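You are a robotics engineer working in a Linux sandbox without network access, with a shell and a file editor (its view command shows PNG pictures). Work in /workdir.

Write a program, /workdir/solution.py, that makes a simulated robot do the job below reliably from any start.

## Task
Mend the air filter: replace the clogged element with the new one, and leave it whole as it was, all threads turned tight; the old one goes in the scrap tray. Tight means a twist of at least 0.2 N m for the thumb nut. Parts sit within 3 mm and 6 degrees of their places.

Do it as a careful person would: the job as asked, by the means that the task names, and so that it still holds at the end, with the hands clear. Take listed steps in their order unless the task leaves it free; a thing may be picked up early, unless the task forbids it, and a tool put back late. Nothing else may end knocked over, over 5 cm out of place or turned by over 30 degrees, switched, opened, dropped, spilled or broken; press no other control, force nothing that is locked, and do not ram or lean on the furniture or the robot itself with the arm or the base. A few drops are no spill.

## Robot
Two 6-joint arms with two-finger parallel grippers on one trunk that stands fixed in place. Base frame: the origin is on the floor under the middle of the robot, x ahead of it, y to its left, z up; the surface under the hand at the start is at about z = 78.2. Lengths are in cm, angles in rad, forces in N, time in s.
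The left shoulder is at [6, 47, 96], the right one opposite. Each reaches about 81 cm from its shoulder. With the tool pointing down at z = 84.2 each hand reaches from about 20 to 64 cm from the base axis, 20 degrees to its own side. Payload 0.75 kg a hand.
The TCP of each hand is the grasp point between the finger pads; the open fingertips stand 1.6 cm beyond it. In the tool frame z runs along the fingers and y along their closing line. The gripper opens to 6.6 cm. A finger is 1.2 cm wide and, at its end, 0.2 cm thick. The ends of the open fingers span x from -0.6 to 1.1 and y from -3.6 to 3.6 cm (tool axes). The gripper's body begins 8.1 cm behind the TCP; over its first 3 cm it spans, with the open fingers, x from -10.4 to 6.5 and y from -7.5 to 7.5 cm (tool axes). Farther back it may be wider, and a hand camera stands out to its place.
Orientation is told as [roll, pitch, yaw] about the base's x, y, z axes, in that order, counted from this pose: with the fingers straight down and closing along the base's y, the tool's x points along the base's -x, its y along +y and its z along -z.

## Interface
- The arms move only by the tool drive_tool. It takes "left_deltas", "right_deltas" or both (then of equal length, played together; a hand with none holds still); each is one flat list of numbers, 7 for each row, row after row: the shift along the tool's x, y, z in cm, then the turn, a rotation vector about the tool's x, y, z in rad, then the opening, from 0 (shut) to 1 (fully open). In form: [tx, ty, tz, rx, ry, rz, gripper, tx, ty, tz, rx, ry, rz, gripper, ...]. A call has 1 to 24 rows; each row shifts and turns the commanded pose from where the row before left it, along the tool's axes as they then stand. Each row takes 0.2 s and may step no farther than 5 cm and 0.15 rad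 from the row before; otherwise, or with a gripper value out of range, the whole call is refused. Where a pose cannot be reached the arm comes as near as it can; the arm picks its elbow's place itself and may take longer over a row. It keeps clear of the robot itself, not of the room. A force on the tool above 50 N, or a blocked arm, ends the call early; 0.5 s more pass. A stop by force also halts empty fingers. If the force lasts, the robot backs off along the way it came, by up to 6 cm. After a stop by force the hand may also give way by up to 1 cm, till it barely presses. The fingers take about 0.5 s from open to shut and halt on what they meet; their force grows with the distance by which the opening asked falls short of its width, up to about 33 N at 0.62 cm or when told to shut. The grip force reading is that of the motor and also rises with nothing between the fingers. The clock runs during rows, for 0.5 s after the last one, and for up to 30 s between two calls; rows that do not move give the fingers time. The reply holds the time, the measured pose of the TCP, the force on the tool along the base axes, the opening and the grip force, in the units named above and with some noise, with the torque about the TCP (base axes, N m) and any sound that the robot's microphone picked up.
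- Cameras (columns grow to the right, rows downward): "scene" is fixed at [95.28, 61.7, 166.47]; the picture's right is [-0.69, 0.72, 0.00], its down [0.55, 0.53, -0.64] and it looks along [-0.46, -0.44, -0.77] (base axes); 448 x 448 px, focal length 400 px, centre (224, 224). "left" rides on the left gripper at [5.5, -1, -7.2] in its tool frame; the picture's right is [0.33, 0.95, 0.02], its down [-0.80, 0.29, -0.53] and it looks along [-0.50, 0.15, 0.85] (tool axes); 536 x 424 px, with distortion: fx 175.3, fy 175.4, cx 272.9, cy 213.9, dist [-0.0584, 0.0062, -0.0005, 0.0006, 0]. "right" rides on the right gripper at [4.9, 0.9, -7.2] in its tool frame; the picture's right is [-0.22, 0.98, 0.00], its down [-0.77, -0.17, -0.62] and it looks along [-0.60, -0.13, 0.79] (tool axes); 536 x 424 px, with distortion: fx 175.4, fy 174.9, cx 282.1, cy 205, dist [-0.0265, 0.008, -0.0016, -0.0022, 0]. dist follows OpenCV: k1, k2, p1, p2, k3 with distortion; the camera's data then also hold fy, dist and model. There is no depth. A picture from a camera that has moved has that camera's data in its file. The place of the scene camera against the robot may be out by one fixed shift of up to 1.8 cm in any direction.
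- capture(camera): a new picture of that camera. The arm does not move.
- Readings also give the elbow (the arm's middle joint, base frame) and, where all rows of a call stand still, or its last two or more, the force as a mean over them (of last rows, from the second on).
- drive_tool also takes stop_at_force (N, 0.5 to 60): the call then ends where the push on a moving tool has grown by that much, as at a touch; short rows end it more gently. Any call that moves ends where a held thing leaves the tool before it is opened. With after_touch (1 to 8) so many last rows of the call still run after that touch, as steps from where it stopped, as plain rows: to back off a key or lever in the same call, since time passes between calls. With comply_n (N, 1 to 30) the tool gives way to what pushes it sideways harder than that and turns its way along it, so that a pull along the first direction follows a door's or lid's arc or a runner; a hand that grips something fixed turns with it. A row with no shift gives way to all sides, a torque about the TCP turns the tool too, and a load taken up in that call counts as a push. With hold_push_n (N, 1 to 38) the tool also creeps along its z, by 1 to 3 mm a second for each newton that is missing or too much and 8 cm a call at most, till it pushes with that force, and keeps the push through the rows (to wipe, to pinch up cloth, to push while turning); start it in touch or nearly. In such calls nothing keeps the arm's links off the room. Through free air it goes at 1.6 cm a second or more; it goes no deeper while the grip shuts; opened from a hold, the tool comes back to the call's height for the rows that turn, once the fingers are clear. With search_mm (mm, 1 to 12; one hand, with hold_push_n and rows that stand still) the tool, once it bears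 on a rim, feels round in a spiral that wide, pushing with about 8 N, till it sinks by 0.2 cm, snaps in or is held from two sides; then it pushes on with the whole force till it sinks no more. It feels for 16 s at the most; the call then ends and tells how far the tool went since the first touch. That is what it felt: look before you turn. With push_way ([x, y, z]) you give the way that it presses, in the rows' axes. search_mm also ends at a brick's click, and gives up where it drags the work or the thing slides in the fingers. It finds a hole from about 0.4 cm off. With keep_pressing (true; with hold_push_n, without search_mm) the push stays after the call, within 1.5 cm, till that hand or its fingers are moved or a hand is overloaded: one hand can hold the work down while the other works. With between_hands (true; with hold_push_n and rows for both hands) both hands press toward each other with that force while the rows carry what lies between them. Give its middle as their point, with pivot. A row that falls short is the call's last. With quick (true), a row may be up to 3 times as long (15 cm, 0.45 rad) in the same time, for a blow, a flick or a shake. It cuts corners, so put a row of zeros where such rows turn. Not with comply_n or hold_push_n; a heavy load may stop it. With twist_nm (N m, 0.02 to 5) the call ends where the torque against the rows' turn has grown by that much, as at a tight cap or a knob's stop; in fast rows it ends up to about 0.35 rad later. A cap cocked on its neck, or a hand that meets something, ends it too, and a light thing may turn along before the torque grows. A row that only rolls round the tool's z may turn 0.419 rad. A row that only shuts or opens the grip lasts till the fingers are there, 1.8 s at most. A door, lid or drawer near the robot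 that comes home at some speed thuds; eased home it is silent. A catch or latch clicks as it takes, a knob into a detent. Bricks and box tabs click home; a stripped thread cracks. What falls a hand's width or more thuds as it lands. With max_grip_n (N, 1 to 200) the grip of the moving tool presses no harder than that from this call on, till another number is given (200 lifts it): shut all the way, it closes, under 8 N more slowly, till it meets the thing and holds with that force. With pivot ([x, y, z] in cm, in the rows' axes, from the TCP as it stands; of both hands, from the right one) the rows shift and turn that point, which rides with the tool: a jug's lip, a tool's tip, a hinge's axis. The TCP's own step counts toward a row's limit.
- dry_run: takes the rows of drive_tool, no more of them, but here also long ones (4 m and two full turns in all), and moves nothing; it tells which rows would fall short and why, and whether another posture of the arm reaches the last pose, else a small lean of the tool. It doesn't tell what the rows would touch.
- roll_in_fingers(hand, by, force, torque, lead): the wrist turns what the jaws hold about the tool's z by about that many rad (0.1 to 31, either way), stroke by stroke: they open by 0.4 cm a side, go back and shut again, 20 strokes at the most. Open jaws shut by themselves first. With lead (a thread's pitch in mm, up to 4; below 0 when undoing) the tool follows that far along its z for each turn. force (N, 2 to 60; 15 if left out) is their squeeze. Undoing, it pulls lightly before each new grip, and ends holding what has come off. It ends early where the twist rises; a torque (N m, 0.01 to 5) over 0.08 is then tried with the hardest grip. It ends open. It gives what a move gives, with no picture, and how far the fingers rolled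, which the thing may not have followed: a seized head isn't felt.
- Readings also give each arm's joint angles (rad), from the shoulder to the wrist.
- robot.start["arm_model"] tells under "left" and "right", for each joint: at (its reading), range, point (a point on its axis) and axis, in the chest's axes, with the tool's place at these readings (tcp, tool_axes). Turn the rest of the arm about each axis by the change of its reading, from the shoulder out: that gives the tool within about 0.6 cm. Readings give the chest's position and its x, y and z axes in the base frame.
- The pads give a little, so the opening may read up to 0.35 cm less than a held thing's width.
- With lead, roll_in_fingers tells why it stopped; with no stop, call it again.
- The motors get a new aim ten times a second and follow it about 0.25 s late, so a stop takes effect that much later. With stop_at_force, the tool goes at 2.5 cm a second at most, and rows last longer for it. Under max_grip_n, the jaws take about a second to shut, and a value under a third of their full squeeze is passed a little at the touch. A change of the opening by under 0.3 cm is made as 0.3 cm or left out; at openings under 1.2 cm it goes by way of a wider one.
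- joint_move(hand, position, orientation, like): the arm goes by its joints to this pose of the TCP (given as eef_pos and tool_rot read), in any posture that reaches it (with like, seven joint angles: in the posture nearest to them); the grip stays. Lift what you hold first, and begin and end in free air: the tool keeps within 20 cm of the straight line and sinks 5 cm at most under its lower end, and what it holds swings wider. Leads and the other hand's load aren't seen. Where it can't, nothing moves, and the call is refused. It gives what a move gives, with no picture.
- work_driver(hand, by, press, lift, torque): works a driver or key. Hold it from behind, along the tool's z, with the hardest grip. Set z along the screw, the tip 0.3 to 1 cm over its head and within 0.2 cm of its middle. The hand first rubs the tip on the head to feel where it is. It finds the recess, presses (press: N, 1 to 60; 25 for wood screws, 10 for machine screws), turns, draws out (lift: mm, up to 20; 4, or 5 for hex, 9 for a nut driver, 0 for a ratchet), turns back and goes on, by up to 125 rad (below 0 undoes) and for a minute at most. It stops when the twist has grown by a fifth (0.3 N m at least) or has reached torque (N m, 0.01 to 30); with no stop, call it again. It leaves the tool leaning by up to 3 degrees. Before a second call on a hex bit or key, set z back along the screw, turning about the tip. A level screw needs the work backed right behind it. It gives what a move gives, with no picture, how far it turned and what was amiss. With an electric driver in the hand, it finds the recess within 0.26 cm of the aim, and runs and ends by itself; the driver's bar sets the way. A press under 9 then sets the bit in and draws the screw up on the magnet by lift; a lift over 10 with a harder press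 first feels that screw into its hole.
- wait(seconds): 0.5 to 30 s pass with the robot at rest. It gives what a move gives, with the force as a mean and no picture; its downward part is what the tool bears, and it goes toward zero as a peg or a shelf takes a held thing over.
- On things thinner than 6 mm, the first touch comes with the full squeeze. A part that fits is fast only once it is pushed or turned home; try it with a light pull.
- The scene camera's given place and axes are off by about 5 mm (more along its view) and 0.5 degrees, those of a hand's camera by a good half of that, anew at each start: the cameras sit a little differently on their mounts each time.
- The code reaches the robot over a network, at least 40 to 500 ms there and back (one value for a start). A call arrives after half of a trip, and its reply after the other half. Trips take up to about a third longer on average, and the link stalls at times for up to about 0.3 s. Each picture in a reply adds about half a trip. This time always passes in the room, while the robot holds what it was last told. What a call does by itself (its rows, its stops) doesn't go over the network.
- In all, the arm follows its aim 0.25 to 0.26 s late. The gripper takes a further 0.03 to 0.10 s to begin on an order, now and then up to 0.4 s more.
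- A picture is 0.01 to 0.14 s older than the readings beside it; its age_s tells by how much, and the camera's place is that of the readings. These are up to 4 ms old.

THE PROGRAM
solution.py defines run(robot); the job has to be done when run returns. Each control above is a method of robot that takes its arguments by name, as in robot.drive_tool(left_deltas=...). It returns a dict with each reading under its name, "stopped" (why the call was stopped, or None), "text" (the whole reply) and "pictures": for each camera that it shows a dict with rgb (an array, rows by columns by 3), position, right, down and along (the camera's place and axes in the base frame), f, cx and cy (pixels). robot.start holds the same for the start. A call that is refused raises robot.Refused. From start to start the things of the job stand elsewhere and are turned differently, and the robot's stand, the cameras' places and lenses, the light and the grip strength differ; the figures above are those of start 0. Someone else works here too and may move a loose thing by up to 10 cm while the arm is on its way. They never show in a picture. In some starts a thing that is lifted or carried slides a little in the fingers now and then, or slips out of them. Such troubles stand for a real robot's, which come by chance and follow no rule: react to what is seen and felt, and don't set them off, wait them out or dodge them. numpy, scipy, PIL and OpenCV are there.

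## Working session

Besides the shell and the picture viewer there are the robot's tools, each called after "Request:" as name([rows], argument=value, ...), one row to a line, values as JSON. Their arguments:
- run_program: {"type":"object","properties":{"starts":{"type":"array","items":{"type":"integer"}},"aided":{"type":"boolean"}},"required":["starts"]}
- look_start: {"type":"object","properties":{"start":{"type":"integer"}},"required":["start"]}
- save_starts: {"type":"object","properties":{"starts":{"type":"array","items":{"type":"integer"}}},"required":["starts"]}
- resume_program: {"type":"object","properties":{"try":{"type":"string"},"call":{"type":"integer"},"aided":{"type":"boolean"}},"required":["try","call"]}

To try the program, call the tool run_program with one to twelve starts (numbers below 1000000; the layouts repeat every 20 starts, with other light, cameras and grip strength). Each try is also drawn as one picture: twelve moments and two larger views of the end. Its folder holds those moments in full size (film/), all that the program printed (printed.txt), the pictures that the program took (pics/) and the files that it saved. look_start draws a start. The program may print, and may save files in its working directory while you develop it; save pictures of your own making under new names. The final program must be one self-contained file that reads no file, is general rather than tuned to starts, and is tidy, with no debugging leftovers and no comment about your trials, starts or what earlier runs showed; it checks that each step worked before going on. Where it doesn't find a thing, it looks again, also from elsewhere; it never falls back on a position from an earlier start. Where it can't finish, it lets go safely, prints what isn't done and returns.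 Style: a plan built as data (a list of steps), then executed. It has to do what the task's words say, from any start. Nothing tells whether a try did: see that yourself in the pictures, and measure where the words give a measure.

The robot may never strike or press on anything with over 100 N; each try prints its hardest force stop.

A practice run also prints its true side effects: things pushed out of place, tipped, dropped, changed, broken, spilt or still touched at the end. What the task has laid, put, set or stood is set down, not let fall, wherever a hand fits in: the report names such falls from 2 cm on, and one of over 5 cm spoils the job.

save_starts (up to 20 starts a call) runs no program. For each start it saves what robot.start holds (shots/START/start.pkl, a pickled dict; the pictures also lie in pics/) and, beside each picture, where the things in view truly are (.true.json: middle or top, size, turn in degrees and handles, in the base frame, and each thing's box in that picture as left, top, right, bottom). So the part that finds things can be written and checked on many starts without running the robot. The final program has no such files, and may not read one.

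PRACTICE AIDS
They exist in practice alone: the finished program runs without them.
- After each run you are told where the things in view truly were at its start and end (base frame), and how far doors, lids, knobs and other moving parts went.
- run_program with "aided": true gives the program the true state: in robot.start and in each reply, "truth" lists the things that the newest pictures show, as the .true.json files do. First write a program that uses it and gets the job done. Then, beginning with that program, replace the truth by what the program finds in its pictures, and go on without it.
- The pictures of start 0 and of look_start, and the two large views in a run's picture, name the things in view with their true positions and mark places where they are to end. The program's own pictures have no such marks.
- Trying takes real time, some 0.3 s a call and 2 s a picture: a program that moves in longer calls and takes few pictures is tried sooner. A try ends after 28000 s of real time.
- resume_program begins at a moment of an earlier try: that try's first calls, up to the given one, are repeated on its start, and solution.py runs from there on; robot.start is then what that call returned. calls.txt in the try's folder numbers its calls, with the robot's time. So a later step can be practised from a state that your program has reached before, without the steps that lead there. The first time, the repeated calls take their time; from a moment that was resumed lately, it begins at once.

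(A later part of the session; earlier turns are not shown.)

```bash
cd /workdir && sed -n 1380,1640p solution.py
```

```text
class Handler:
    """Looks at parts, and takes and puts them, with one arm at work and the other at rest."""

    def __init__(self, robot):
        self.robot = robot
        self.arms = [Arm(robot, 'left'), Arm(robot, 'right')]
        self.arm = self.scene = self.planner = None
        self.held = self.grip = self.width = None       # the load, its pose in the tool and the opening

    # moving
    @staticmethod
    def rest_pose(arm):
        point = np.multiply(REST, [1, arm.side, 1])
        return pose(point, hand_axes(arm.heading_to(point), 0.2))

    def use(self, arm):
        if self.arm not in (arm, None):
            self.travel(self.rest_pose(self.arm))
        self.arm = arm

    def travel(self, goal):
        load = ([self.held], self.held.rims(self.grip)) if self.held else ()
        for tool in self.planner.route(self.arm, goal, *load):
            self.check(self.arm.swing_to(tool))

    def check(self, stopped):
        """After a move: the load is still there, and nothing was in the way."""
        part = self.held
        if part:
            part.pose = self.arm.pose @ self.grip
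            if self.arm.opening < 0.45 * self.width:
                self.held = None
                self.scene.let_fall(part)
                raise Failure(f'the {part.name} slipped out of the fingers')
        if stopped:
            self.planner.snags.append((self.arm, self.arm.joints))
            raise Failure(f'the {self.arm.name} arm stopped: {stopped}')

    # looking
    def tour(self):
        """Pictures of the whole bench."""
        views = []
        self.use(None)
        for arm in self.arms:
            arm.swing_to(self.rest_pose(arm))
        for arm in self.arms:
            for x, y, z, lean, spin in SURVEY:
                point = (x, arm.side * y, z)
                tool = pose(point, hand_axes(arm.heading_to(point), lean, -arm.side * spin))
                if np.isfinite(arm.strain(tool)):
                    arm.swing_to(tool)
                    arm.set_grip(FULL_OPENING)
                    views.append(arm.photo())
            arm.swing_to(self.rest_pose(arm))
        return views

    def look(self, point, distance, spins=(-1.2, 1.2)):
        """Pictures of a point from several sides."""
        plans = {arm: [self.planner.viewpoint(arm, point, distance, spin, self.held) for spin in spins]
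                 for arm in ([self.arm] if self.held else self.arms)}
        self.use(min(plans, key=lambda arm: np.mean([min(cost, 9) for cost, _ in plans[arm]]) - 2 * (arm is self.arm)))
        views = []
        for cost, tool in plans[self.arm][::1 if self.arm.joints[5] < 0 else -1]:
            if np.isfinite(cost):
                self.travel(tool)
                self.check(self.arm.set_grip(0 if self.held else FULL_OPENING))
                views.append(self.arm.photo())
                if self.held:
                    views[-1].mask(self.held.rims(self.held.pose))
        return views

    def inspect(self, part, any_way_up=False):
        """Look closely at where a part is thought to be; tells whether it is there."""
        top = self.scene.base if self.scene.on_stud(part) else part
        point = np.r_[part.middle[:2], top.rims(top.pose)[:, 2].max()]
        return self.scene.refit(part, self.look(point, 5), any_way_up)

    def find(self, part, in_doubt=False):
        """Look for a part where it was, and search for it; in doubt, the search elsewhere comes first."""
        before = part.pose

        def still_there():
            part.pose = before
            return before is not None and self.inspect(part)

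        if in_doubt and before is not None and not self.scene.on_stud(part):
            found = self.search(part, elsewhere=True) or still_there()
        else:
            found = still_there() or self.search(part)
        if not found:
            raise DeadEnd(f'the {part.name} is nowhere to be seen')

    def search(self, part, elsewhere=False):
        """Look for a part on top of the filter, round about its last place, then all over the bench."""
        scene = self.scene
        last, mounted = None if part.pose is None else part.middle, scene.on_stud(part)
        if part.squat:
            part.pose = pose(np.r_[scene.on_axis(0)[:2], scene.support(part, scene.on_axis(0))])
            if self.inspect(part, True):
                return True
        for wide in (False, True, True):
            if wide or last is None:
                views = self.tour()
            else:
                views = self.look(np.r_[last[:2], scene.bench.height], 19, (-2.3, -0.8, 0.8, 2.3))
            if mounted and scene.search_filter(views) and part.pose is not None and self.inspect(part):
                return True
            if part is not scene.base:
                for part.pose in scene.candidates(part, views, last):
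                    if not (elsewhere and norm(part.middle - last) < 2) and self.inspect(part, part.squat):
                        return True
                part.pose = None
        return False

    def watch_load(self):
        """See how the load sits in the fingers; glass is turned to show against other backgrounds."""
        part, arm, views = self.held, self.arm, []
        spin = arm.joints_for(arm.aim)[5]
        for back in (0.7, 0.35, 0) if part.glassy else (0,):
            if part.glassy:
                self.check(arm.roll_to(spin - np.copysign(back, spin), 1.0))
            views.append(arm.photo())
        tool = arm.pose
        for view in views:
            view.pose = views[-1].pose
        part.pose = tool @ self.grip
        found = self.scene.refit_held(part, views, tool)
        if found is not None:
            part.pose, self.grip = found, inverse(tool) @ found
        return views[-1]

    # taking
    def shut_on(self, part, force):
        self.check(self.arm.set_grip(0, max_grip_n=force))
        if not -0.8 < self.arm.opening - 2 * part.hold[0] < 0.5:
            raise Failure(f'the fingers missed the {part.name}')

    def approach(self, part, tool, rise, opening=None):
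        """Bring the open fingers round a part, making sure on the way that it is still there."""
        arm, before = self.arm, part.middle
        self.travel(shifted(tool, rise * UP))
        self.check(arm.set_grip(opening or self.planner.opening_for(part)))
        if not self.scene.refit(part, [arm.photo()]):
            raise Failure(f'the {part.name} is not where it was')
        tool = shifted(tool, part.middle - before)
        arm.steer(PINCH, apply(tool, PINCH), 0.2)
        self.close_in(tool, 0.1, **GUARD)

    def close_in(self, tool, within, **options):
        """Come down to a pose and centre the fingers there; that may cost some height again."""
        self.check(self.arm.descend(tool[2, 3], **options))
        self.arm.steer(PINCH, apply(tool, PINCH), within)
        self.check(self.arm.descend(tool[2, 3], **options))

    def take(self, part, tool):
        arm, rise = self.arm, self.planner.rise(part, self.scene.on_stud(part))
        self.approach(part, tool, rise)
        self.shut_on(part, CARRYING_GRIP)
        self.scene.refit(part, [arm.photo()])
        if part.reversible and part.pose[:3, 2] @ (apply(tool, PINCH) - part.middle) < 0:
            part.pose = part.flipped(part.pose)
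        self.lift(part, rise)

    def take_anyhow(self, part, tool, opening):
        """Take a part in a makeshift grip; the fingers' gap tells how it has swung round in them."""
        arm, rise = self.arm, self.planner.rise(part, False)
        self.approach(part, tool, rise, opening)
        self.check(arm.set_grip(0, max_grip_n=CARRYING_GRIP))
        if arm.opening < 0.8:
            raise Failure(f'the fingers missed the {part.name}')
        across, lying = arm.pose[:3, 1], shifted(part.pose, -part.middle)
        swing = min(np.linspace(-1.5, 1.5, 61),
                    key=lambda a: abs(np.ptp(part.rims(lying) @ rot_z(-a) @ across) - arm.opening) + 0.3 * abs(a))
        part.pose = pose(part.middle + across * (across @ (arm.pose[:3, 3] - part.middle)), rot_z(swing)) @ lying
        self.lift(part, rise)

    def lift(self, part, rise):
        self.held, self.grip, self.width = part, inverse(self.arm.pose) @ part.pose, self.arm.opening
        self.check(self.arm.move_by(rise * UP, speed=4))
        self.watch_load()

    # putting
    def release(self, rise):
        part, arm = self.held, self.arm
        self.check(arm.relax())
        self.held = None
        self.check(arm.set_grip(max(self.planner.opening_for(part), arm.opening + 1)))
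        self.check(arm.move_by(rise * UP, speed=6))

    def tool_for(self, at):
        """The nearest pose of the tool that gives the load this place and axis."""
        tool = self.arm.pose
        axes = turn_onto((tool @ self.grip)[:3, 2], at[:3, 2]) @ tool[:3, :3]
        return pose(at[:3, 3] - axes @ self.grip[:3, 3], axes)

    def lower(self, level, gates=(), axis=None):
        """Lower the load till it rests on something; returns how far that is above the level.

        The steps are short at the gates, and a look shows that it has passed them rather than
        swung in the fingers.  With an axis, each step centres its bore on that.
        """
        part, arm = self.held, self.arm
        lows = [np.inf] * 3 + [part.lowest]
        while (lows[-1] > level - 0.15 and lows[-2] > level + 0.12
               and lows[-4] - lows[-1] > 0.12 and arm.pose[2, 3] - arm.aim[2, 3] < 1.5):
            ahead = [gate for gate in gates if gate < lows[-1] + 0.3]
            step = np.clip(lows[-1] - max([level] + ahead) - 0.9, 0.3, 2.5)
            bore = part.bores[0, 1] * UP * bool(ahead)
            miss = np.zeros(3) if axis is None else axis - apply(part.pose, bore)
            self.check(arm.follow([shifted(arm.swayed(apply(self.grip, bore), 0.6 * miss), -step * UP)], **GUARD))
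            if ahead and ahead[0] > part.lowest + 0.3 and not part.glassy:
                self.watch_load()
                if part.tilt > 0.2:
                    break
            lows.append(part.lowest)
        return lows[-1] - level

    def set_down(self, tool):
        """Stand the load where it would be with the tool in this pose."""
        part, rise, at = self.held, self.planner.rise(self.held, False), tool @ self.grip
        self.travel(shifted(tool, rise * UP))
        self.watch_load()
        self.check(self.arm.reach(self.tool_for(shifted(at, UP)), **GUARD))
        self.lower(part.rims(at)[:, 2].min())
        self.release(rise)

    def thread_on(self, tool):
        """Lower the load over the stud, lifting it and trying a little aside where it catches."""
        part, arm, scene = self.held, self.arm, self.scene
        rise, foot = self.planner.rise(part, True), scene.on_axis(0)
        self.travel(shifted(tool, rise * UP))
        if not scene.refit_filter([self.watch_load()]):
            self.find(scene.base)
            self.travel(shifted(tool, scene.on_axis(rise) - foot))
            self.watch_load()
        height = part.rest + rise
        for count in range(6):
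            self.check(arm.reach(self.tool_for(pose(scene.on_axis(height))), **GUARD))
            aside = 0.06 * np.sqrt(count) * rot_z(2.4 * count)[:, 0]
            short = self.lower(foot[2] + part.rest, foot[2] + part.gates, scene.on_axis(0) + aside)
            if short < 0.2:
                return self.release(rise)
            height = part.rest + short + 1.3
            self.check(arm.relax() or arm.move_by(1.5 * UP, speed=4))
            scene.refit_filter([arm.photo() if part.glassy else self.watch_load()])
        raise Failure(f'the {part.name} does not go over the stud')


# ---------------------------------------------------------------- the job

ATTEMPTS = 20
STROKES = 16
STROKE = 2.65                               # the wrist rolls this far to either side
LEAST_THREAD = 0.46                         # the nut rises at least this far till it is free
NEARLY_HOME = 0.33
FOLLOW = 4                                  # N; the push on a nut that runs freely
TIGHT = 0.2                                 # N m
MOST_TURN = 0.42                            # by which the filter may turn along on the bench
```

```bash
cd /workdir && sed -n 1640,1980p solution.py
```

```text
def hold_down(level):
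    """The push on the nut, in N, that keeps the filter from turning along."""
    return min(18 + 7 * level, 46)


class Job(Handler):
    """The steps of the plan.  Each one is repeated until the pictures show that it worked."""

    def insist(self, part, attempt, done):
        """Try until done, looking for the part anew after each try and each mishap."""
        troubled, mishaps = False, 0
        for _ in range(ATTEMPTS):
            try:
                self.recover() if troubled else attempt()
                self.find(part, in_doubt=troubled and mishaps % 3 == 0)
                troubled = False
                if done():
                    return
            except (Failure, self.robot.Refused) as trouble:
                print(f'  {trouble}')
                troubled, mishaps = True, mishaps + 1
        raise DeadEnd(f'too many tries with the {part.name}')

    def back_off(self):
        """Stop pressing, and go straight up as far as the arm allows."""
        arm = self.arm
        if arm:
            arm.relax()
            if not self.held and arm.opening > 0.5:
                arm.set_grip(min(FULL_OPENING, arm.opening + 2.5))
            lowest = self.held.rims(arm.pose @ self.grip)[:, 2].min() if self.held else arm.pose[2, 3] - TIP
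            rises = np.arange(1, self.scene.bench.height + TRAVEL_HEIGHT - lowest)
            rise = max([0] + [z for z in rises if np.isfinite(arm.strain(shifted(arm.aim, z * UP)))])
            arm.move_by(rise * UP, speed=4)
            self.check(None)

    def recover(self):
        self.back_off()
        self.find(self.scene.base)
        if self.held:
            self.deliver('bench')

    # steps
    def survey(self):
        """Calibrate the arms and find everything."""
        for last in (False, True):
            try:
                views = self.tour()
                for arm in self.arms:
                    mounts = np.array([inverse(view.tool) @ view.told for view in views if view.arm is arm])
                    axes = Rotation.from_matrix(mounts[:, :3, :3]).mean().as_matrix()
                    arm.told_mount = pose(mounts[:, :3, 3].mean(0), axes)
                bench = Bench()
                bench.survey(views, self.arms)
                self.scene = Scene(bench, views)
                break
            except Failure as trouble:
                if last:
                    raise DeadEnd(trouble)
        self.planner = Planner(self.scene)
        spare = self.scene.parts['new element']
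        spare.pose = next(iter(self.scene.candidates(spare, views)), None)
        self.find(spare)

    def move(self, name, goal):
        """Carry a part to 'bench', 'scrap tray' or 'filter'."""
        part = self.scene.parts[name]

        def attempt():
            if self.pick(part, goal):
                self.deliver(goal)
            else:
                self.fetch(part)

        self.insist(part, attempt, lambda: self.arrived(part, goal))

    def arrived(self, part, goal):
        scene = self.scene
        if goal == 'bench':
            return not scene.on_stud(part) and scene.base.distance(part.middle) > part.radius + 2 and part.tilt < 0.15
        if goal == 'scrap tray':
            self.find_tray()
            local = apply(inverse(scene.tray.pose), part.middle)
            return (abs(local) < np.r_[scene.tray.boxes[0, [1, 3]] - 1, part.height / 2 + 1]).all()
        off = part.middle - scene.on_axis(part.rest + part.height / 2)
        return norm(off[:2]) < 0.26 and off[2] < 0.22 and part.tilt < (0.2 if part is scene.nut else 0.09)

    def deliveries(self, arm, part, grip, goal, spots):
        """Cost, tool pose and whether it is over the stud, for the goal or else a place on the way."""
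        scene, planner = self.scene, self.planner
        if goal != 'bench':
            threaded = goal == 'filter'
            spot = scene.on_axis(part.rest) if threaded else apply(scene.tray.pose, 0.4 * UP)
            cost, tool = planner.placement(arm, part, grip, spot, threaded, (0,) if threaded else (0, 0.25, np.pi / 2))
            if np.isfinite(cost):
                return cost, tool, threaded
        tilts = sorted((0, 0.2, 0.4, np.pi / 2, np.pi) + ((0.6, 0.8, 1.15, 2.2, 2.7) if part.squat else ()))
        best = (np.inf, None, False)
        for extra, spot in spots:
            cost, tool = planner.placement(arm, part, grip, spot, False, tilts)
            best = min(best, (cost + extra + 8 * (goal != 'bench'), tool, False), key=first)
        return best

    def spots_for(self, arm, part, goal):
        end = self.scene.tray if goal == 'scrap tray' else self.scene.base
        nearest = min(self.arms, key=lambda each: norm(each.shoulder - end.pose[:3, 3]))
        return list(self.planner.free_spots(part, {arm, nearest}))

    def pick(self, part, goal):
        """Take a part in the grip that suits its goal best; tells whether there is one."""
        best = (np.inf, None, None)
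        for arm in sorted(self.arms, key=lambda each: norm(each.shoulder - part.middle)):
            spots = self.spots_for(arm, part, goal)
            for cost, tool, grip in sorted(self.planner.grasps(arm, part), key=first):
                cost += 0.3 * (arm is not self.arm)
                if cost < best[0]:
                    best = min(best, (cost + self.deliveries(arm, part, grip, goal, spots)[0], arm, tool), key=first)
        _, arm, tool = best
        if arm:
            self.use(arm)
            self.take(part, tool)
        return arm is not None

    def fetch(self, part):
        """Bring a part that lies awkwardly to a handier spot."""
        cost, tool, opening, arm = min(((*self.planner.any_grasp(arm, part), arm) for arm in self.arms), key=first)
        if self.scene.on_stud(part) or not np.isfinite(cost):
            raise Failure(f'no hand gets at the {part.name}')
        self.use(arm)
        self.take_anyhow(part, tool, opening)
        self.deliver('bench')

    def deliver(self, goal):
        if goal == 'scrap tray':
            tray = copy.copy(self.scene.tray)
            tray.find(self.scene.bench, self.look(tray.pose[:3, 3], 20), self.scene.open)
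            if norm((tray.pose - self.scene.tray.pose)[:3, 3]) > 2.2:
                self.scene.tray.pose = tray.pose
        part = self.held
        cost, tool, threaded = self.deliveries(self.arm, part, self.grip, goal, self.spots_for(self.arm, part, goal))
        if not np.isfinite(cost):
            raise DeadEnd(f'there is no room for the {part.name}')
        self.thread_on(tool) if threaded else self.set_down(tool)

    def find_tray(self):
        scene = self.scene
        if not (scene.tray.find(scene.bench, self.look(scene.tray.pose[:3, 3], 19, (-2.1, 0, 2.1)), scene.open)
                or scene.tray.find(scene.bench, self.tour(), scene.open)):
            raise DeadEnd('the scrap tray is nowhere to be seen')

    # the thumb nut
    def tool_on_axis(self, arm, height, spin=0.0, lean=0.0, shift=np.zeros(3)):
        """The pose that pinches the filter at this height."""
        pinch = self.scene.on_axis(height) + shift
        axes = hand_axes(arm.heading_to(pinch), lean, spin)
        return pose(pinch - axes @ PINCH, axes)

    def nut_tool(self, arm, spin=0.0, shift=np.zeros(3)):
        """The pose that turns the nut, high enough for the fingertips not to rub on the bowl."""
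        nut = self.scene.nut
        return self.tool_on_axis(arm, nut.seat + self.scene.proud(nut) + nut.hold[1] + 0.2, spin, shift=shift)

    def within_reach(self):
        """Take up the arm that can turn the nut, sliding the filter a little nearer to it if need be."""
        scene, planner, bowl = self.scene, self.planner, self.scene.parts['bowl']
        whole = [scene.plate] + [part for part in scene.parts.values() if scene.on_stud(part)]
        others = [thing for thing in scene.things() if thing not in whole]
        sole = apply(scene.plate.pose, box_of_shifts((6.4, 4.8, 0), 1.6))
        options = []
        for arm, shift in itertools.product(self.arms, box_of_shifts((12, 12, 0), 0.75)):
            cost = 0.2 * norm(shift) + 0.25 * shift.any() + 3 * max(0, norm(shift) - 3.9)
            if np.isfinite(arm.strain(self.nut_tool(arm, shift=shift + 2.5 * UP))):
                room = min(np.min([thing.distance(sole + shift) for thing in others]), 1.5)
                cost += arm.strain(self.nut_tool(arm, shift=shift)) + 4 * (1.5 - room) * shift.any()
                options.append((cost, arm, shift))
        if not options:
            raise DeadEnd('the filter is out of reach')
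        _, arm, shift = min(options, key=first)
        self.use(arm)
        if shift.any():
            tools = [self.tool_on_axis(arm, height, lean=lean)
                     for height in (6, 7, 8) for lean in np.arange(0.3, 1.2, 0.1)]
            tool = min(tools, key=lambda tool: planner.cost(arm, tool, 6, ignore=[bowl]) + 0.3 * tool[2, 3])
            self.approach(bowl, tool, 6)
            self.shut_on(bowl, CARRYING_GRIP)
            self.check(arm.move_by(shift, speed=2.5, press=3) or arm.relax())
            self.check(arm.set_grip(FULL_OPENING) or arm.move_by(7 * UP, speed=6))
            scene.shift_filter(shift)
            self.find(scene.nut)

    def stroke(self, way, press, twist):
        """Grip the nut, press the filter down by it, twist, and look how high it then stands."""
        arm, nut = self.arm, self.scene.nut
        self.close_in(self.nut_tool(arm, -way * STROKE), 0.07)
        self.shut_on(nut, 200)
        self.check(arm.move_by(np.zeros(3), press=press))
        twist()
        if arm.opening < nut.hold[0]:
            raise Failure('the fingers slid off the thumb nut')
        self.check(arm.move_by(np.zeros(3)) or arm.set_grip(self.planner.opening_for(nut)))
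        views = [arm.photo()]
        if abs(arm.joints[5] + way * STROKE) < 1:
            self.check(arm.roll_to(0))
            views.append(arm.photo())
        self.check(arm.roll_to(-way * STROKE))
        views.append(arm.photo())
        if not self.scene.refit(nut, views):
            raise Failure('the thumb nut is not where it was')
        return views

    def unscrew(self):
        """Turn the nut till it has risen through its thread and rises no more."""
        scene = self.scene
        self.find(scene.nut)
        heights = [scene.proud(scene.nut)]

        def free():
            return len(heights) > 3 and heights[-1] > LEAST_THREAD and heights[-1] - heights[-3] < 0.07

        def undo():
            arm = self.arm
            if arm.press > FOLLOW:
                self.check(arm.roll_to(STROKE - 0.8) or arm.move_by(np.zeros(3), press=FOLLOW))
            self.check(arm.roll_to(-STROKE))

        def attempt():
            self.within_reach()
            self.approach(scene.nut, self.nut_tool(self.arm, STROKE), 2.5)
            for _ in range(STROKES):
                loose = heights[-1] > min(heights[0] + 0.14, NEARLY_HOME)
                self.stroke(-1, FOLLOW if loose else hold_down(len(heights)), undo)
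                heights.append(scene.proud(scene.nut))
                if free():
                    break
            self.check(self.arm.move_by(2 * UP))

        self.insist(scene.nut, attempt, free)
        scene.nut.rest = scene.nut.seat + max(heights[-3:])

    def tighten(self):
        """Run the nut down its thread and twist it home, with a margin while the filter holds still."""
        scene, idle, twists, turns = self.scene, [0.1], [0.0], [0.0, 0.0]

        def seats_by(spin, rate=0.55):
            return self.arm.roll_to(spin, rate, twist_nm=0.75 * TIGHT) or self.arm.twist > np.median(idle) + 0.09

        def run_down():
            self.check(self.arm.roll_to(STROKE))
            idle.append(abs(self.arm.twist))

        def push():
            """Hard where the filter has just turned along; else light by turns, since the pads then slip less."""
            if turns[-1] - turns[-2] > 0.06:
                return hold_down(4)
            return hold_down(2) if len(twists) % 2 else FOLLOW + 8

        def twist_home():
            """Seat the nut; if it resists a fresh grip at once, turn on in short steps.

            The twist that counts is the one beyond the wrist's friction that came three times.
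            """
            arm, felt = self.arm, [0.0] * 6
            if seats_by(0.6 - STROKE, 0.2):
                self.check(arm.move_by(np.zeros(3), press=push()))
                for spin in arm.joints_for(arm.aim)[5] + np.arange(0.04, max(0.21, MOST_TURN - turns[-1]), 0.04):
                    self.check(arm.roll_to(spin))
                    felt = sorted(felt + [arm.twist - np.median(idle)])
                    if felt[-3] > 2 * TIGHT or felt[-6] > 1.2 * TIGHT:
                        break
                twists.append(felt[-3])
            elif not seats_by(0):
                seats_by(STROKE)

        def tight():
            return max(twists) > 1.2 * TIGHT and scene.proud(scene.nut) < NEARLY_HOME

        def attempt():
            self.within_reach()
            self.approach(scene.nut, self.nut_tool(self.arm, -STROKE), 2)
            for _ in range(STROKES):
                if scene.proud(scene.nut) > NEARLY_HOME:
                    self.stroke(1, FOLLOW + 3, run_down)
                else:
                    turns.append(scene.filter_turn(self.stroke(1, hold_down(0), twist_home)))
                if tight() and (max(twists) > 1.8 * TIGHT or len(twists) > 3 or turns[-1] > MOST_TURN / 2):
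                    break
            self.check(self.arm.move_by(2.5 * UP))

        self.insist(scene.nut, attempt, tight)
        print(f'  twisted with {max(twists):.2f} N m')

    def withdraw(self):
        self.use(None)

    def let_go(self):
        """Put down what is held, on the spot if there is no better place, and take the hand away."""
        def on_the_spot():
            part = self.held
            drop = part.rims(part.pose)[:, 2].min() - self.scene.support(part, part.middle)
            self.arm.move_by(-drop * UP, speed=2.5, stop_at_force=12)
            self.release(3)

        for step in (self.back_off, lambda: self.held and self.deliver('bench'), lambda: self.held and on_the_spot(),
                     self.back_off, self.withdraw):
            try:
                step()
            except (Failure, DeadEnd, self.robot.Refused) as trouble:
                print(f'  {trouble}')


PLAN = [
    ('find the filter, the new element and the tray', Job.survey),
    ('unscrew the thumb nut', Job.unscrew),
    ('lay the thumb nut aside', Job.move, 'thumb nut', 'bench'),
    ('lay the bowl aside', Job.move, 'bowl', 'bench'),
    ('lay the retainer aside', Job.move, 'retainer', 'bench'),
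    ('put the clogged element in the scrap tray', Job.move, 'clogged element', 'scrap tray'),
    ('fit the new element', Job.move, 'new element', 'filter'),
    ('fit the retainer', Job.move, 'retainer', 'filter'),
    ('fit the bowl', Job.move, 'bowl', 'filter'),
    ('put the thumb nut on', Job.move, 'thumb nut', 'filter'),
    ('tighten the thumb nut', Job.tighten),
    ('take the hands clear', Job.withdraw),
]


def run(robot):
    job = Job(robot)
    for index, (what, step, *details) in enumerate(PLAN):
        print(what)
        try:
            step(job, *details)
        except (Failure, DeadEnd, robot.Refused) as trouble:
            job.let_go()
            print(f'Stopped: {trouble}. Not done: ' + '; '.join(entry[0] for entry in PLAN[index:]))
            return
    print('The filter is mended.')
```

```bash
cd /workdir && cp solution.py dev/final_v2.py && md5sum solution.py && grep -n "truth\|open(\|imwrite\|DEV" solution.py; cat dev/sm.py | head -60
```

```text
e9ae36c51a7cdeb32870b24b5a1d5077  solution.py
import sys,re,glob
for d in sorted(glob.glob('/workdir/runs/%s*'%sys.argv[1])):
    L=open(d+'/notes.txt').read().split('\n');print('==',d.split('/')[-1])
    g=lambda k:[l for l in L if re.search(k,l)];val=lambda l:l.split('|')[0].split()[-1]
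    print(' proud',' '.join(val(l) for l in g(r'\d proud')))
    tw=g('nut twist');print(' twist',' '.join(val(l)+('@'+l.split()[-1][:-2] if '|' in l else '') for l in tw),'idle',tw and tw[-1].split(']')[0].split()[-1])
    print(' seated',' '.join(l.split()[1][:3]+l.split('seated ')[1][0]+':'+val(l) for l in g('seated')),' down',' '.join(val(l) for l in g(r'\d down')))
    for l in g(r'^\[.*\]   |heard|REFUSED|Stopped'): print('  ',l[:130])
    lo={}
    for l in g(r'^    \d+ (thumb nut|bowl|retainer|new element|clogged element|filter) (\d|held) '):
        k=re.match(r' +\d+ (\w+)\D*?(\d|held) ',l);k=k.group(1)[:3]+k.group(2)[0];lo.setdefault(k,[]).append(float(val(l)))
    print(' low',' '.join('%s %.2f'%(k,min(v)) for k,v in sorted(lo.items()) if min(v)<(.36 if k[:3]=='bow' else .5)))
```

Request:
run_program(starts=[108,109,110,111,112,113,114,115])

```text
start 108: the program ran to its end; ended at 1153 s after 736 calls; force stops 0; side effects: none; picture: runs/036_start108/film.png
truly, at the start (base frame, cm): air filter base middle [47.1, 6.1, 84.1], turned -116.0 degrees; new element middle [45.5, 25.2, 81.4], turned -108.0 degrees; element retainer middle [47.1, 6.1, 87.7], turned -116.0 degrees; filter bowl middle [47.1, 6.1, 85.5], turned -116.0 degrees; thumb nut middle [47.1, 6.1, 90.0], turned 160.0 degrees; clogged element middle [47.1, 6.1, 84.4], turned -116.0 degrees; scrap top [40.0, -15.1, 78.3], turned -65.0 degrees; scrap tray middle [40.0, -15.1, 79.4], turned -65.0 degrees; spares board middle [45.9, 24.6, 78.4], turned -96.0 degrees; airbrush needle stop middle [57.1, -31.8, 78.5], turned to 0.0 degrees (shut 0.0, open 360.0); air hose middle [64.9, 7.6, 78.8]; used cotton swab middle [63.1, 17.1, 78.2], turned -89.0 degrees
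truly, at the end (base frame, cm): air filter base middle [45.1, 8.1, 84.1], turned -111.0 degrees; new element middle [45.0, 8.0, 84.4], turned 33.0 degrees; element retainer middle [45.1, 8.0, 87.7], turned 145.0 degrees; filter bowl middle [45.1, 8.0, 85.4], turned 49.0 degrees; thumb nut middle [45.1, 8.1, 89.8], turned -5.0 degrees; clogged element middle [39.8, -14.1, 80.9], turned 175.0 degrees; scrap top [40.0, -15.1, 78.3], turned -65.0 degrees; air filter leaflet middle [40.9, 56.3, 92.2], turned -92.0 degrees; spares board middle [45.9, 24.6, 78.4], turned -96.0 degrees; scrap tray middle [40.0, -15.1, 79.4], turned -65.0 degrees; cleaning pot lid middle [59.1, -50.8, 83.6], turned -87.0 degrees; airbrush middle [56.1, -38.2, 78.8], turned -86.0 degrees
truly, parts that move: airbrush needle stop turns from 0 (shut) to 360 (open) degrees: 0 at the start, 0 to 0 on the way, 0 at the end; airbrush air button slides from 0 (shut) to 2 (open) mm: -0 at the start, -0 to -0 on the way, -0 at the end
find the filter, the new element and the tray
unscrew the thumb nut
lay the thumb nut aside
lay the bowl aside
  the left arm stopped: stopped in row 3 (left hand): the held thing left the tool; the commanded pose is now the measured one
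  the bowl slipped out of the fingers
lay the retainer aside
put the clogged element in the scrap tray
fit the new element
fit the retainer
fit the bowl
put the thumb nut on
tighten the thumb nut
  twisted with 0.44 N m
take the hands clear
The filter is mended.

start 109: the program ran to its end; ended at 976 s after 734 calls; force stops 0; side effects: none; picture: runs/036_start109/film.png
truly, at the start (base frame, cm): air filter base middle [49.6, -11.7, 84.9], turned -117.0 degrees; new element middle [43.9, 13.2, 82.1], turned -108.0 degrees; element retainer middle [49.6, -11.7, 88.4], turned -117.0 degrees; filter bowl middle [49.6, -11.7, 86.2], turned -117.0 degrees; thumb nut middle [49.6, -11.7, 90.6], turned -177.0 degrees; clogged element middle [49.6, -11.7, 85.1], turned -117.0 degrees; scrap top [46.0, -32.7, 79.1], turned -89.0 degrees; scrap tray middle [46.0, -32.7, 80.2], turned -89.0 degrees; spares board middle [43.3, 15.3, 79.2], turned -115.0 degrees; airbrush needle stop middle [63.2, -36.9, 79.3], turned to 0.0 degrees (shut 0.0, open 360.0); airbrush middle [62.6, -43.3, 79.6], turned -84.0 degrees; nozzle cap middle [76.5, -41.3, 92.8], turned -90.0 degrees; detail brush middle [70.3, -44.6, 79.0], turned 169.0 degrees; cleaning pot lid middle [68.8, -54.2, 84.4], turned -73.0 degrees; round squeeze bottle middle [76.5, -41.3, 85.2], turned -90.0 degrees; filter cap middle [71.7, -53.8, 86.4], turned -73.0 degrees
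truly, at the end (base frame, cm): air filter base middle [49.6, -11.8, 84.9], turned -116.0 degrees; new element middle [49.6, -11.8, 85.1], turned -44.0 degrees; element retainer middle [49.6, -11.7, 88.4], turned -123.0 degrees; filter bowl middle [49.7, -11.7, 86.2], turned -102.0 degrees; thumb nut middle [49.6, -11.8, 90.5], turned -170.0 degrees; clogged element middle [46.5, -31.8, 81.7], turned 72.0 degrees; scrap top [46.0, -32.7, 79.1], turned -89.0 degrees; air filter leaflet middle [44.0, 46.7, 92.7], turned -85.0 degrees; scrap tray middle [46.0, -32.7, 80.2], turned -89.0 degrees; spares board middle [43.3, 15.3, 79.2], turned -115.0 degrees
truly, parts that move: airbrush needle stop turns from 0 (shut) to 360 (open) degrees: 0 at the start, 0 to 0 on the way, 0 at the end; airbrush air button slides from 0 (shut) to 2 (open) mm: -0 at the start, -0 to -0 on the way, -0 at the end; airbrush paint lever turns from 0 (shut) to 22 (open) degrees: -0 at the start, -0 to -0 on the way, -0 at the end
find the filter, the new element and the tray
unscrew the thumb nut
  the right arm stopped: it does not get to the height
lay the thumb nut aside
lay the bowl aside
lay the retainer aside
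put the clogged element in the scrap tray
fit the new element
fit the retainer
fit the bowl
put the thumb nut on
tighten the thumb nut
  twisted with 0.42 N m
take the hands clear
The filter is mended.

start 110: the program ran to its end; ended at 763 s after 630 calls; force stops 0; side effects: none; picture: runs/036_start110/film.png
truly, at the start (base frame, cm): air filter base middle [36.5, 8.0, 83.7], turned -148.0 degrees; new element middle [39.7, 28.5, 81.1], turned -100.0 degrees; element retainer middle [36.5, 8.0, 87.2], turned -148.0 degrees; filter bowl middle [36.5, 8.0, 85.0], turned -148.0 degrees; thumb nut middle [36.5, 8.0, 89.3], turned 56.0 degrees; clogged element middle [36.5, 8.0, 83.9], turned -148.0 degrees; scrap top [42.6, -16.0, 78.1], turned -54.0 degrees; scrap tray middle [42.6, -16.0, 79.2], turned -54.0 degrees; spares board middle [38.1, 27.8, 78.2], turned -58.0 degrees
truly, at the end (base frame, cm): air filter base middle [36.3, 8.3, 83.7], turned -149.0 degrees; new element middle [36.3, 8.3, 83.9], turned -86.0 degrees; element retainer middle [36.3, 8.4, 87.2], turned 61.0 degrees; filter bowl middle [36.3, 8.3, 85.0], turned -117.0 degrees; thumb nut middle [36.3, 8.3, 89.1], turned -74.0 degrees; clogged element middle [42.2, -16.0, 80.6], turned 62.0 degrees; scrap top [42.6, -16.0, 78.1], turned -54.0 degrees; air filter leaflet middle [37.0, 59.4, 90.1], turned -82.0 degrees; spares board middle [38.1, 27.8, 78.2], turned -58.0 degrees; scrap tray middle [42.6, -16.0, 79.2], turned -54.0 degrees
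truly, parts that move: airbrush needle stop turns from 0 (shut) to 360 (open) degrees: 0 at the start, 0 to 0 on the way, 0 at the end; airbrush air button slides from 0 (shut) to 2 (open) mm: -0 at the start, -0 to -0 on the way, -0 at the end
find the filter, the new element and the tray
unscrew the thumb nut
lay the thumb nut aside
lay the bowl aside
  the left arm stopped: stopped (left hand): the held thing left the tool; the commanded pose is now the measured one
  the bowl slipped out of the fingers
lay the retainer aside
put the clogged element in the scrap tray
fit the new element
fit the retainer
fit the bowl
put the thumb nut on
tighten the thumb nut
  twisted with 0.39 N m
take the hands clear
The filter is mended.

start 111: the program ran to its end; ended at 854 s after 637 calls; force stops 0; side effects: none; picture: runs/036_start111/film.png
truly, at the start (base frame, cm): air filter base middle [42.1, -6.1, 83.3], turned -72.0 degrees; new element middle [42.0, 16.0, 80.7], turned -139.0 degrees; element retainer middle [42.1, -6.1, 86.9], turned -72.0 degrees; filter bowl middle [42.1, -6.1, 84.6], turned -72.0 degrees; thumb nut middle [42.1, -6.1, 88.8], turned -72.0 degrees; clogged element middle [42.1, -6.1, 83.6], turned -72.0 degrees; scrap top [39.9, -26.3, 77.7], turned -80.0 degrees; spares board middle [39.6, 11.6, 77.7], turned -104.0 degrees; scrap tray middle [39.9, -26.3, 78.7], turned -80.0 degrees; used cotton swab middle [64.3, 14.0, 77.5], turned -81.0 degrees; air filter leaflet middle [38.9, 48.6, 91.0], turned -89.0 degrees; air hose middle [67.5, 3.6, 78.2]
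truly, at the end (base frame, cm): air filter base middle [42.0, -6.1, 83.3], turned -73.0 degrees; new element middle [42.1, -6.2, 83.6], turned 77.0 degrees; element retainer middle [42.0, -6.1, 86.9], turned 39.0 degrees; filter bowl middle [42.1, -6.2, 84.6], turned -56.0 degrees; thumb nut middle [42.0, -6.1, 88.8], turned 71.0 degrees; clogged element middle [39.7, -26.6, 80.1], turned 14.0 degrees; scrap top [39.9, -26.3, 77.7], turned -80.0 degrees; air filter leaflet middle [38.9, 48.6, 91.0], turned -89.0 degrees; scrap tray middle [39.9, -26.3, 78.7], turned -80.0 degrees; spares board middle [39.6, 11.6, 77.7], turned -104.0 degrees
truly, parts that move: airbrush needle stop turns from 0 (shut) to 360 (open) degrees: 0 at the start, 0 to 0 on the way, 0 at the end; airbrush air button slides from 0 (shut) to 2 (open) mm: -0 at the start, -0 to -0 on the way, -0 at the end; airbrush paint lever turns from 0 (shut) to 22 (open) degrees: -0 at the start, -0 to -0 on the way, -0 at the end
find the filter, the new element and the tray
unscrew the thumb nut
lay the thumb nut aside
lay the bowl aside
lay the retainer aside
put the clogged element in the scrap tray
fit the new element
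fit the retainer
fit the bowl
put the thumb nut on
tighten the thumb nut
  twisted with 0.44 N m
take the hands clear
The filter is mended.

start 112: the program ran to its end; ended at 1095 s after 627 calls; force stops 0; side effects: none; picture: runs/036_start112/film.png
truly, at the start (base frame, cm): air filter base middle [42.5, 1.5, 83.8], turned -117.0 degrees; new element middle [45.4, 30.2, 81.0], turned 35.0 degrees; element retainer middle [42.5, 1.5, 87.5], turned -117.0 degrees; filter bowl middle [42.5, 1.5, 85.2], turned -117.0 degrees; thumb nut middle [42.5, 1.5, 89.6], turned -117.0 degrees; clogged element middle [42.5, 1.5, 84.1], turned -117.0 degrees; scrap top [50.8, -15.1, 77.9], turned -80.0 degrees; spares board middle [43.3, 28.7, 78.0], turned -101.0 degrees; scrap tray middle [50.8, -15.1, 79.1], turned -80.0 degrees; used cotton swab middle [66.0, 27.5, 77.7], turned -82.0 degrees
truly, at the end (base frame, cm): air filter base middle [40.4, 4.0, 83.8], turned -117.0 degrees; new element middle [40.3, 4.1, 84.1], turned -17.0 degrees; element retainer middle [40.4, 3.9, 87.5], turned 43.0 degrees; filter bowl middle [40.4, 3.9, 85.2], turned -146.0 degrees; thumb nut middle [40.4, 4.0, 89.6], turned 52.0 degrees; clogged element middle [50.9, -15.3, 80.5], turned -144.0 degrees; spares board middle [43.3, 28.7, 78.0], turned -101.0 degrees; air filter leaflet middle [47.8, 63.7, 91.4], turned -87.0 degrees
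truly, parts that move: airbrush needle stop turns from 0 (shut) to 360 (open) degrees: 0 at the start, 0 to 0 on the way, 0 at the end; airbrush air button slides from 0 (shut) to 2 (open) mm: -0 at the start, -0 to -0 on the way, -0 at the end
find the filter, the new element and the tray
unscrew the thumb nut
lay the thumb nut aside
lay the bowl aside
lay the retainer aside
put the clogged element in the scrap tray
fit the new element
fit the retainer
fit the bowl
put the thumb nut on
tighten the thumb nut
  twisted with 0.41 N m
take the hands clear
The filter is mended.

start 113: the program ran to its end; ended at 1176 s after 829 calls; force stops 0; side effects: none; picture: runs/036_start113/film.png
truly, at the start (base frame, cm): air filter base middle [44.3, 3.3, 84.7], turned -112.0 degrees; new element middle [47.6, 24.3, 82.1], turned -74.0 degrees; element retainer middle [44.3, 3.3, 88.2], turned -112.0 degrees; filter bowl middle [44.3, 3.3, 86.0], turned -112.0 degrees; thumb nut middle [44.3, 3.3, 90.5], turned -56.0 degrees; clogged element middle [44.3, 3.3, 85.0], turned -112.0 degrees; scrap top [40.6, -27.2, 79.1], turned -94.0 degrees; scrap tray middle [40.6, -27.2, 80.2], turned -94.0 degrees; spares board middle [47.4, 22.1, 79.2], turned -79.0 degrees; airbrush needle stop middle [61.9, -31.7, 79.3], turned to 0.0 degrees (shut 0.0, open 360.0)
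truly, at the end (base frame, cm): air filter base middle [42.4, 6.0, 84.7], turned -105.0 degrees; new element middle [42.3, 6.0, 85.0], turned 78.0 degrees; element retainer middle [42.4, 6.0, 88.2], turned 170.0 degrees; filter bowl middle [42.4, 6.0, 86.0], turned -78.0 degrees; thumb nut middle [42.4, 6.0, 90.2], turned -99.0 degrees; clogged element middle [40.2, -28.2, 81.6], turned -89.0 degrees; scrap top [40.6, -27.1, 79.1], turned -94.0 degrees; scrap tray middle [40.6, -27.1, 80.2], turned -94.0 degrees; air filter leaflet middle [49.9, 53.2, 92.2], turned -93.0 degrees; spares board middle [47.4, 22.1, 79.2], turned -79.0 degrees
truly, parts that move: airbrush needle stop turns from 0 (shut) to 360 (open) degrees: 0 at the start, 0 to 0 on the way, 0 at the end; airbrush air button slides from 0 (shut) to 2 (open) mm: -0 at the start, -0 to -0 on the way, -0 at the end; airbrush paint lever turns from 0 (shut) to 22 (open) degrees: -0 at the start, -0 to -0 on the way, -0 at the end
find the filter, the new element and the tray
unscrew the thumb nut
lay the thumb nut aside
lay the bowl aside
lay the retainer aside
put the clogged element in the scrap tray
fit the new element
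fit the retainer
fit the bowl
  the bowl does not go over the stud
put the thumb nut on
tighten the thumb nut
  twisted with 0.37 N m
take the hands clear
The filter is mended.

start 114: the program ran to its end; ended at 1048 s after 718 calls; force stops 0; side effects: none; picture: runs/036_start114/film.png
truly, at the start (base frame, cm): air filter base middle [37.3, 7.9, 83.8], turned -67.0 degrees; new element middle [39.6, 28.9, 81.3], turned 161.0 degrees; element retainer middle [37.3, 7.9, 87.3], turned -67.0 degrees; filter bowl middle [37.3, 7.9, 85.1], turned -67.0 degrees; thumb nut middle [37.3, 7.9, 89.5], turned -73.0 degrees; clogged element middle [37.3, 7.9, 84.1], turned -67.0 degrees; scrap top [46.0, -18.6, 78.3], turned -71.0 degrees; scrap tray middle [46.0, -18.6, 79.4], turned -71.0 degrees; spares board middle [39.3, 32.0, 78.3], turned -89.0 degrees
truly, at the end (base frame, cm): air filter base middle [37.1, 8.1, 83.8], turned -75.0 degrees; new element middle [37.1, 8.0, 84.1], turned 20.0 degrees; element retainer middle [37.1, 8.0, 87.3], turned -154.0 degrees; filter bowl middle [37.1, 8.0, 85.1], turned -125.0 degrees; thumb nut middle [37.1, 8.1, 89.3], turned -39.0 degrees; clogged element middle [46.3, -18.9, 80.7], turned 161.0 degrees; scrap top [46.0, -18.6, 78.3], turned -71.0 degrees; spares board middle [39.3, 32.0, 78.3], turned -89.0 degrees; air filter leaflet middle [45.5, 61.9, 90.2], turned -92.0 degrees; scrap tray middle [46.0, -18.6, 79.4], turned -71.0 degrees
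truly, parts that move: airbrush needle stop turns from 0 (shut) to 360 (open) degrees: 0 at the start, 0 to 0 on the way, 0 at the end; airbrush paint lever turns from 0 (shut) to 22 (open) degrees: -0 at the start, -0 to -0 on the way, -0 at the end; airbrush air button slides from 0 (shut) to 2 (open) mm: -0 at the start, -0 to -0 on the way, -0 at the end; paint mixer shaft turns from 0 (shut) to 360 (open) degrees: 0 at the start, 0 to 0 on the way, 0 at the end
find the filter, the new element and the tray
unscrew the thumb nut
lay the thumb nut aside
lay the bowl aside
lay the retainer aside
put the clogged element in the scrap tray
fit the new element
fit the retainer
fit the bowl
put the thumb nut on
  the thumb nut is not where it was
tighten the thumb nut
  twisted with 0.44 N m
take the hands clear
The filter is mended.

start 115: the program ran to its end; ended at 862 s after 675 calls; force stops 0; side effects: none; picture: runs/036_start115/film.png
truly, at the start (base frame, cm): air filter base middle [40.7, 8.1, 83.5], turned -113.0 degrees; new element middle [52.8, 21.3, 80.8], turned -116.0 degrees; element retainer middle [40.7, 8.1, 87.1], turned -113.0 degrees; filter bowl middle [40.7, 8.1, 84.8], turned -113.0 degrees; thumb nut middle [40.7, 8.1, 89.1], turned -113.0 degrees; clogged element middle [40.7, 8.1, 83.8], turned -113.0 degrees; scrap top [41.0, -15.6, 77.9], turned -114.0 degrees; scrap tray middle [41.0, -15.6, 78.9], turned -114.0 degrees; spares board middle [49.9, 23.3, 77.9], turned -125.0 degrees; air hose middle [68.6, 7.4, 78.3]
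truly, at the end (base frame, cm): air filter base middle [40.6, 8.1, 83.5], turned -114.0 degrees; new element middle [40.5, 8.1, 83.8], turned 26.0 degrees; element retainer middle [40.6, 8.1, 87.1], turned -133.0 degrees; filter bowl middle [40.6, 8.1, 84.8], turned -102.0 degrees; thumb nut middle [40.6, 8.1, 89.1], turned 112.0 degrees; clogged element middle [41.1, -15.3, 80.3], turned -178.0 degrees; scrap top [41.0, -15.6, 77.9], turned -114.0 degrees; air filter leaflet middle [54.3, 53.8, 90.7], turned -90.0 degrees; scrap tray middle [41.0, -15.6, 78.9], turned -114.0 degrees; spares board middle [49.9, 23.3, 77.9], turned -125.0 degrees
truly, parts that move: airbrush needle stop turns from 0 (shut) to 360 (open) degrees: 0 at the start, 0 to 0 on the way, 0 at the end; airbrush paint lever turns from 0 (shut) to 22 (open) degrees: -0 at the start, -0 to -0 on the way, -0 at the end; airbrush air button slides from 0 (shut) to 2 (open) mm: -0 at the start, -0 to -0 on the way, -0 at the end
find the filter, the new element and the tray
unscrew the thumb nut
lay the thumb nut aside
lay the bowl aside
lay the retainer aside
put the clogged element in the scrap tray
fit the new element
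fit the retainer
fit the bowl
put the thumb nut on
tighten the thumb nut
  twisted with 0.41 N m
take the hands clear
The filter is mended.
```

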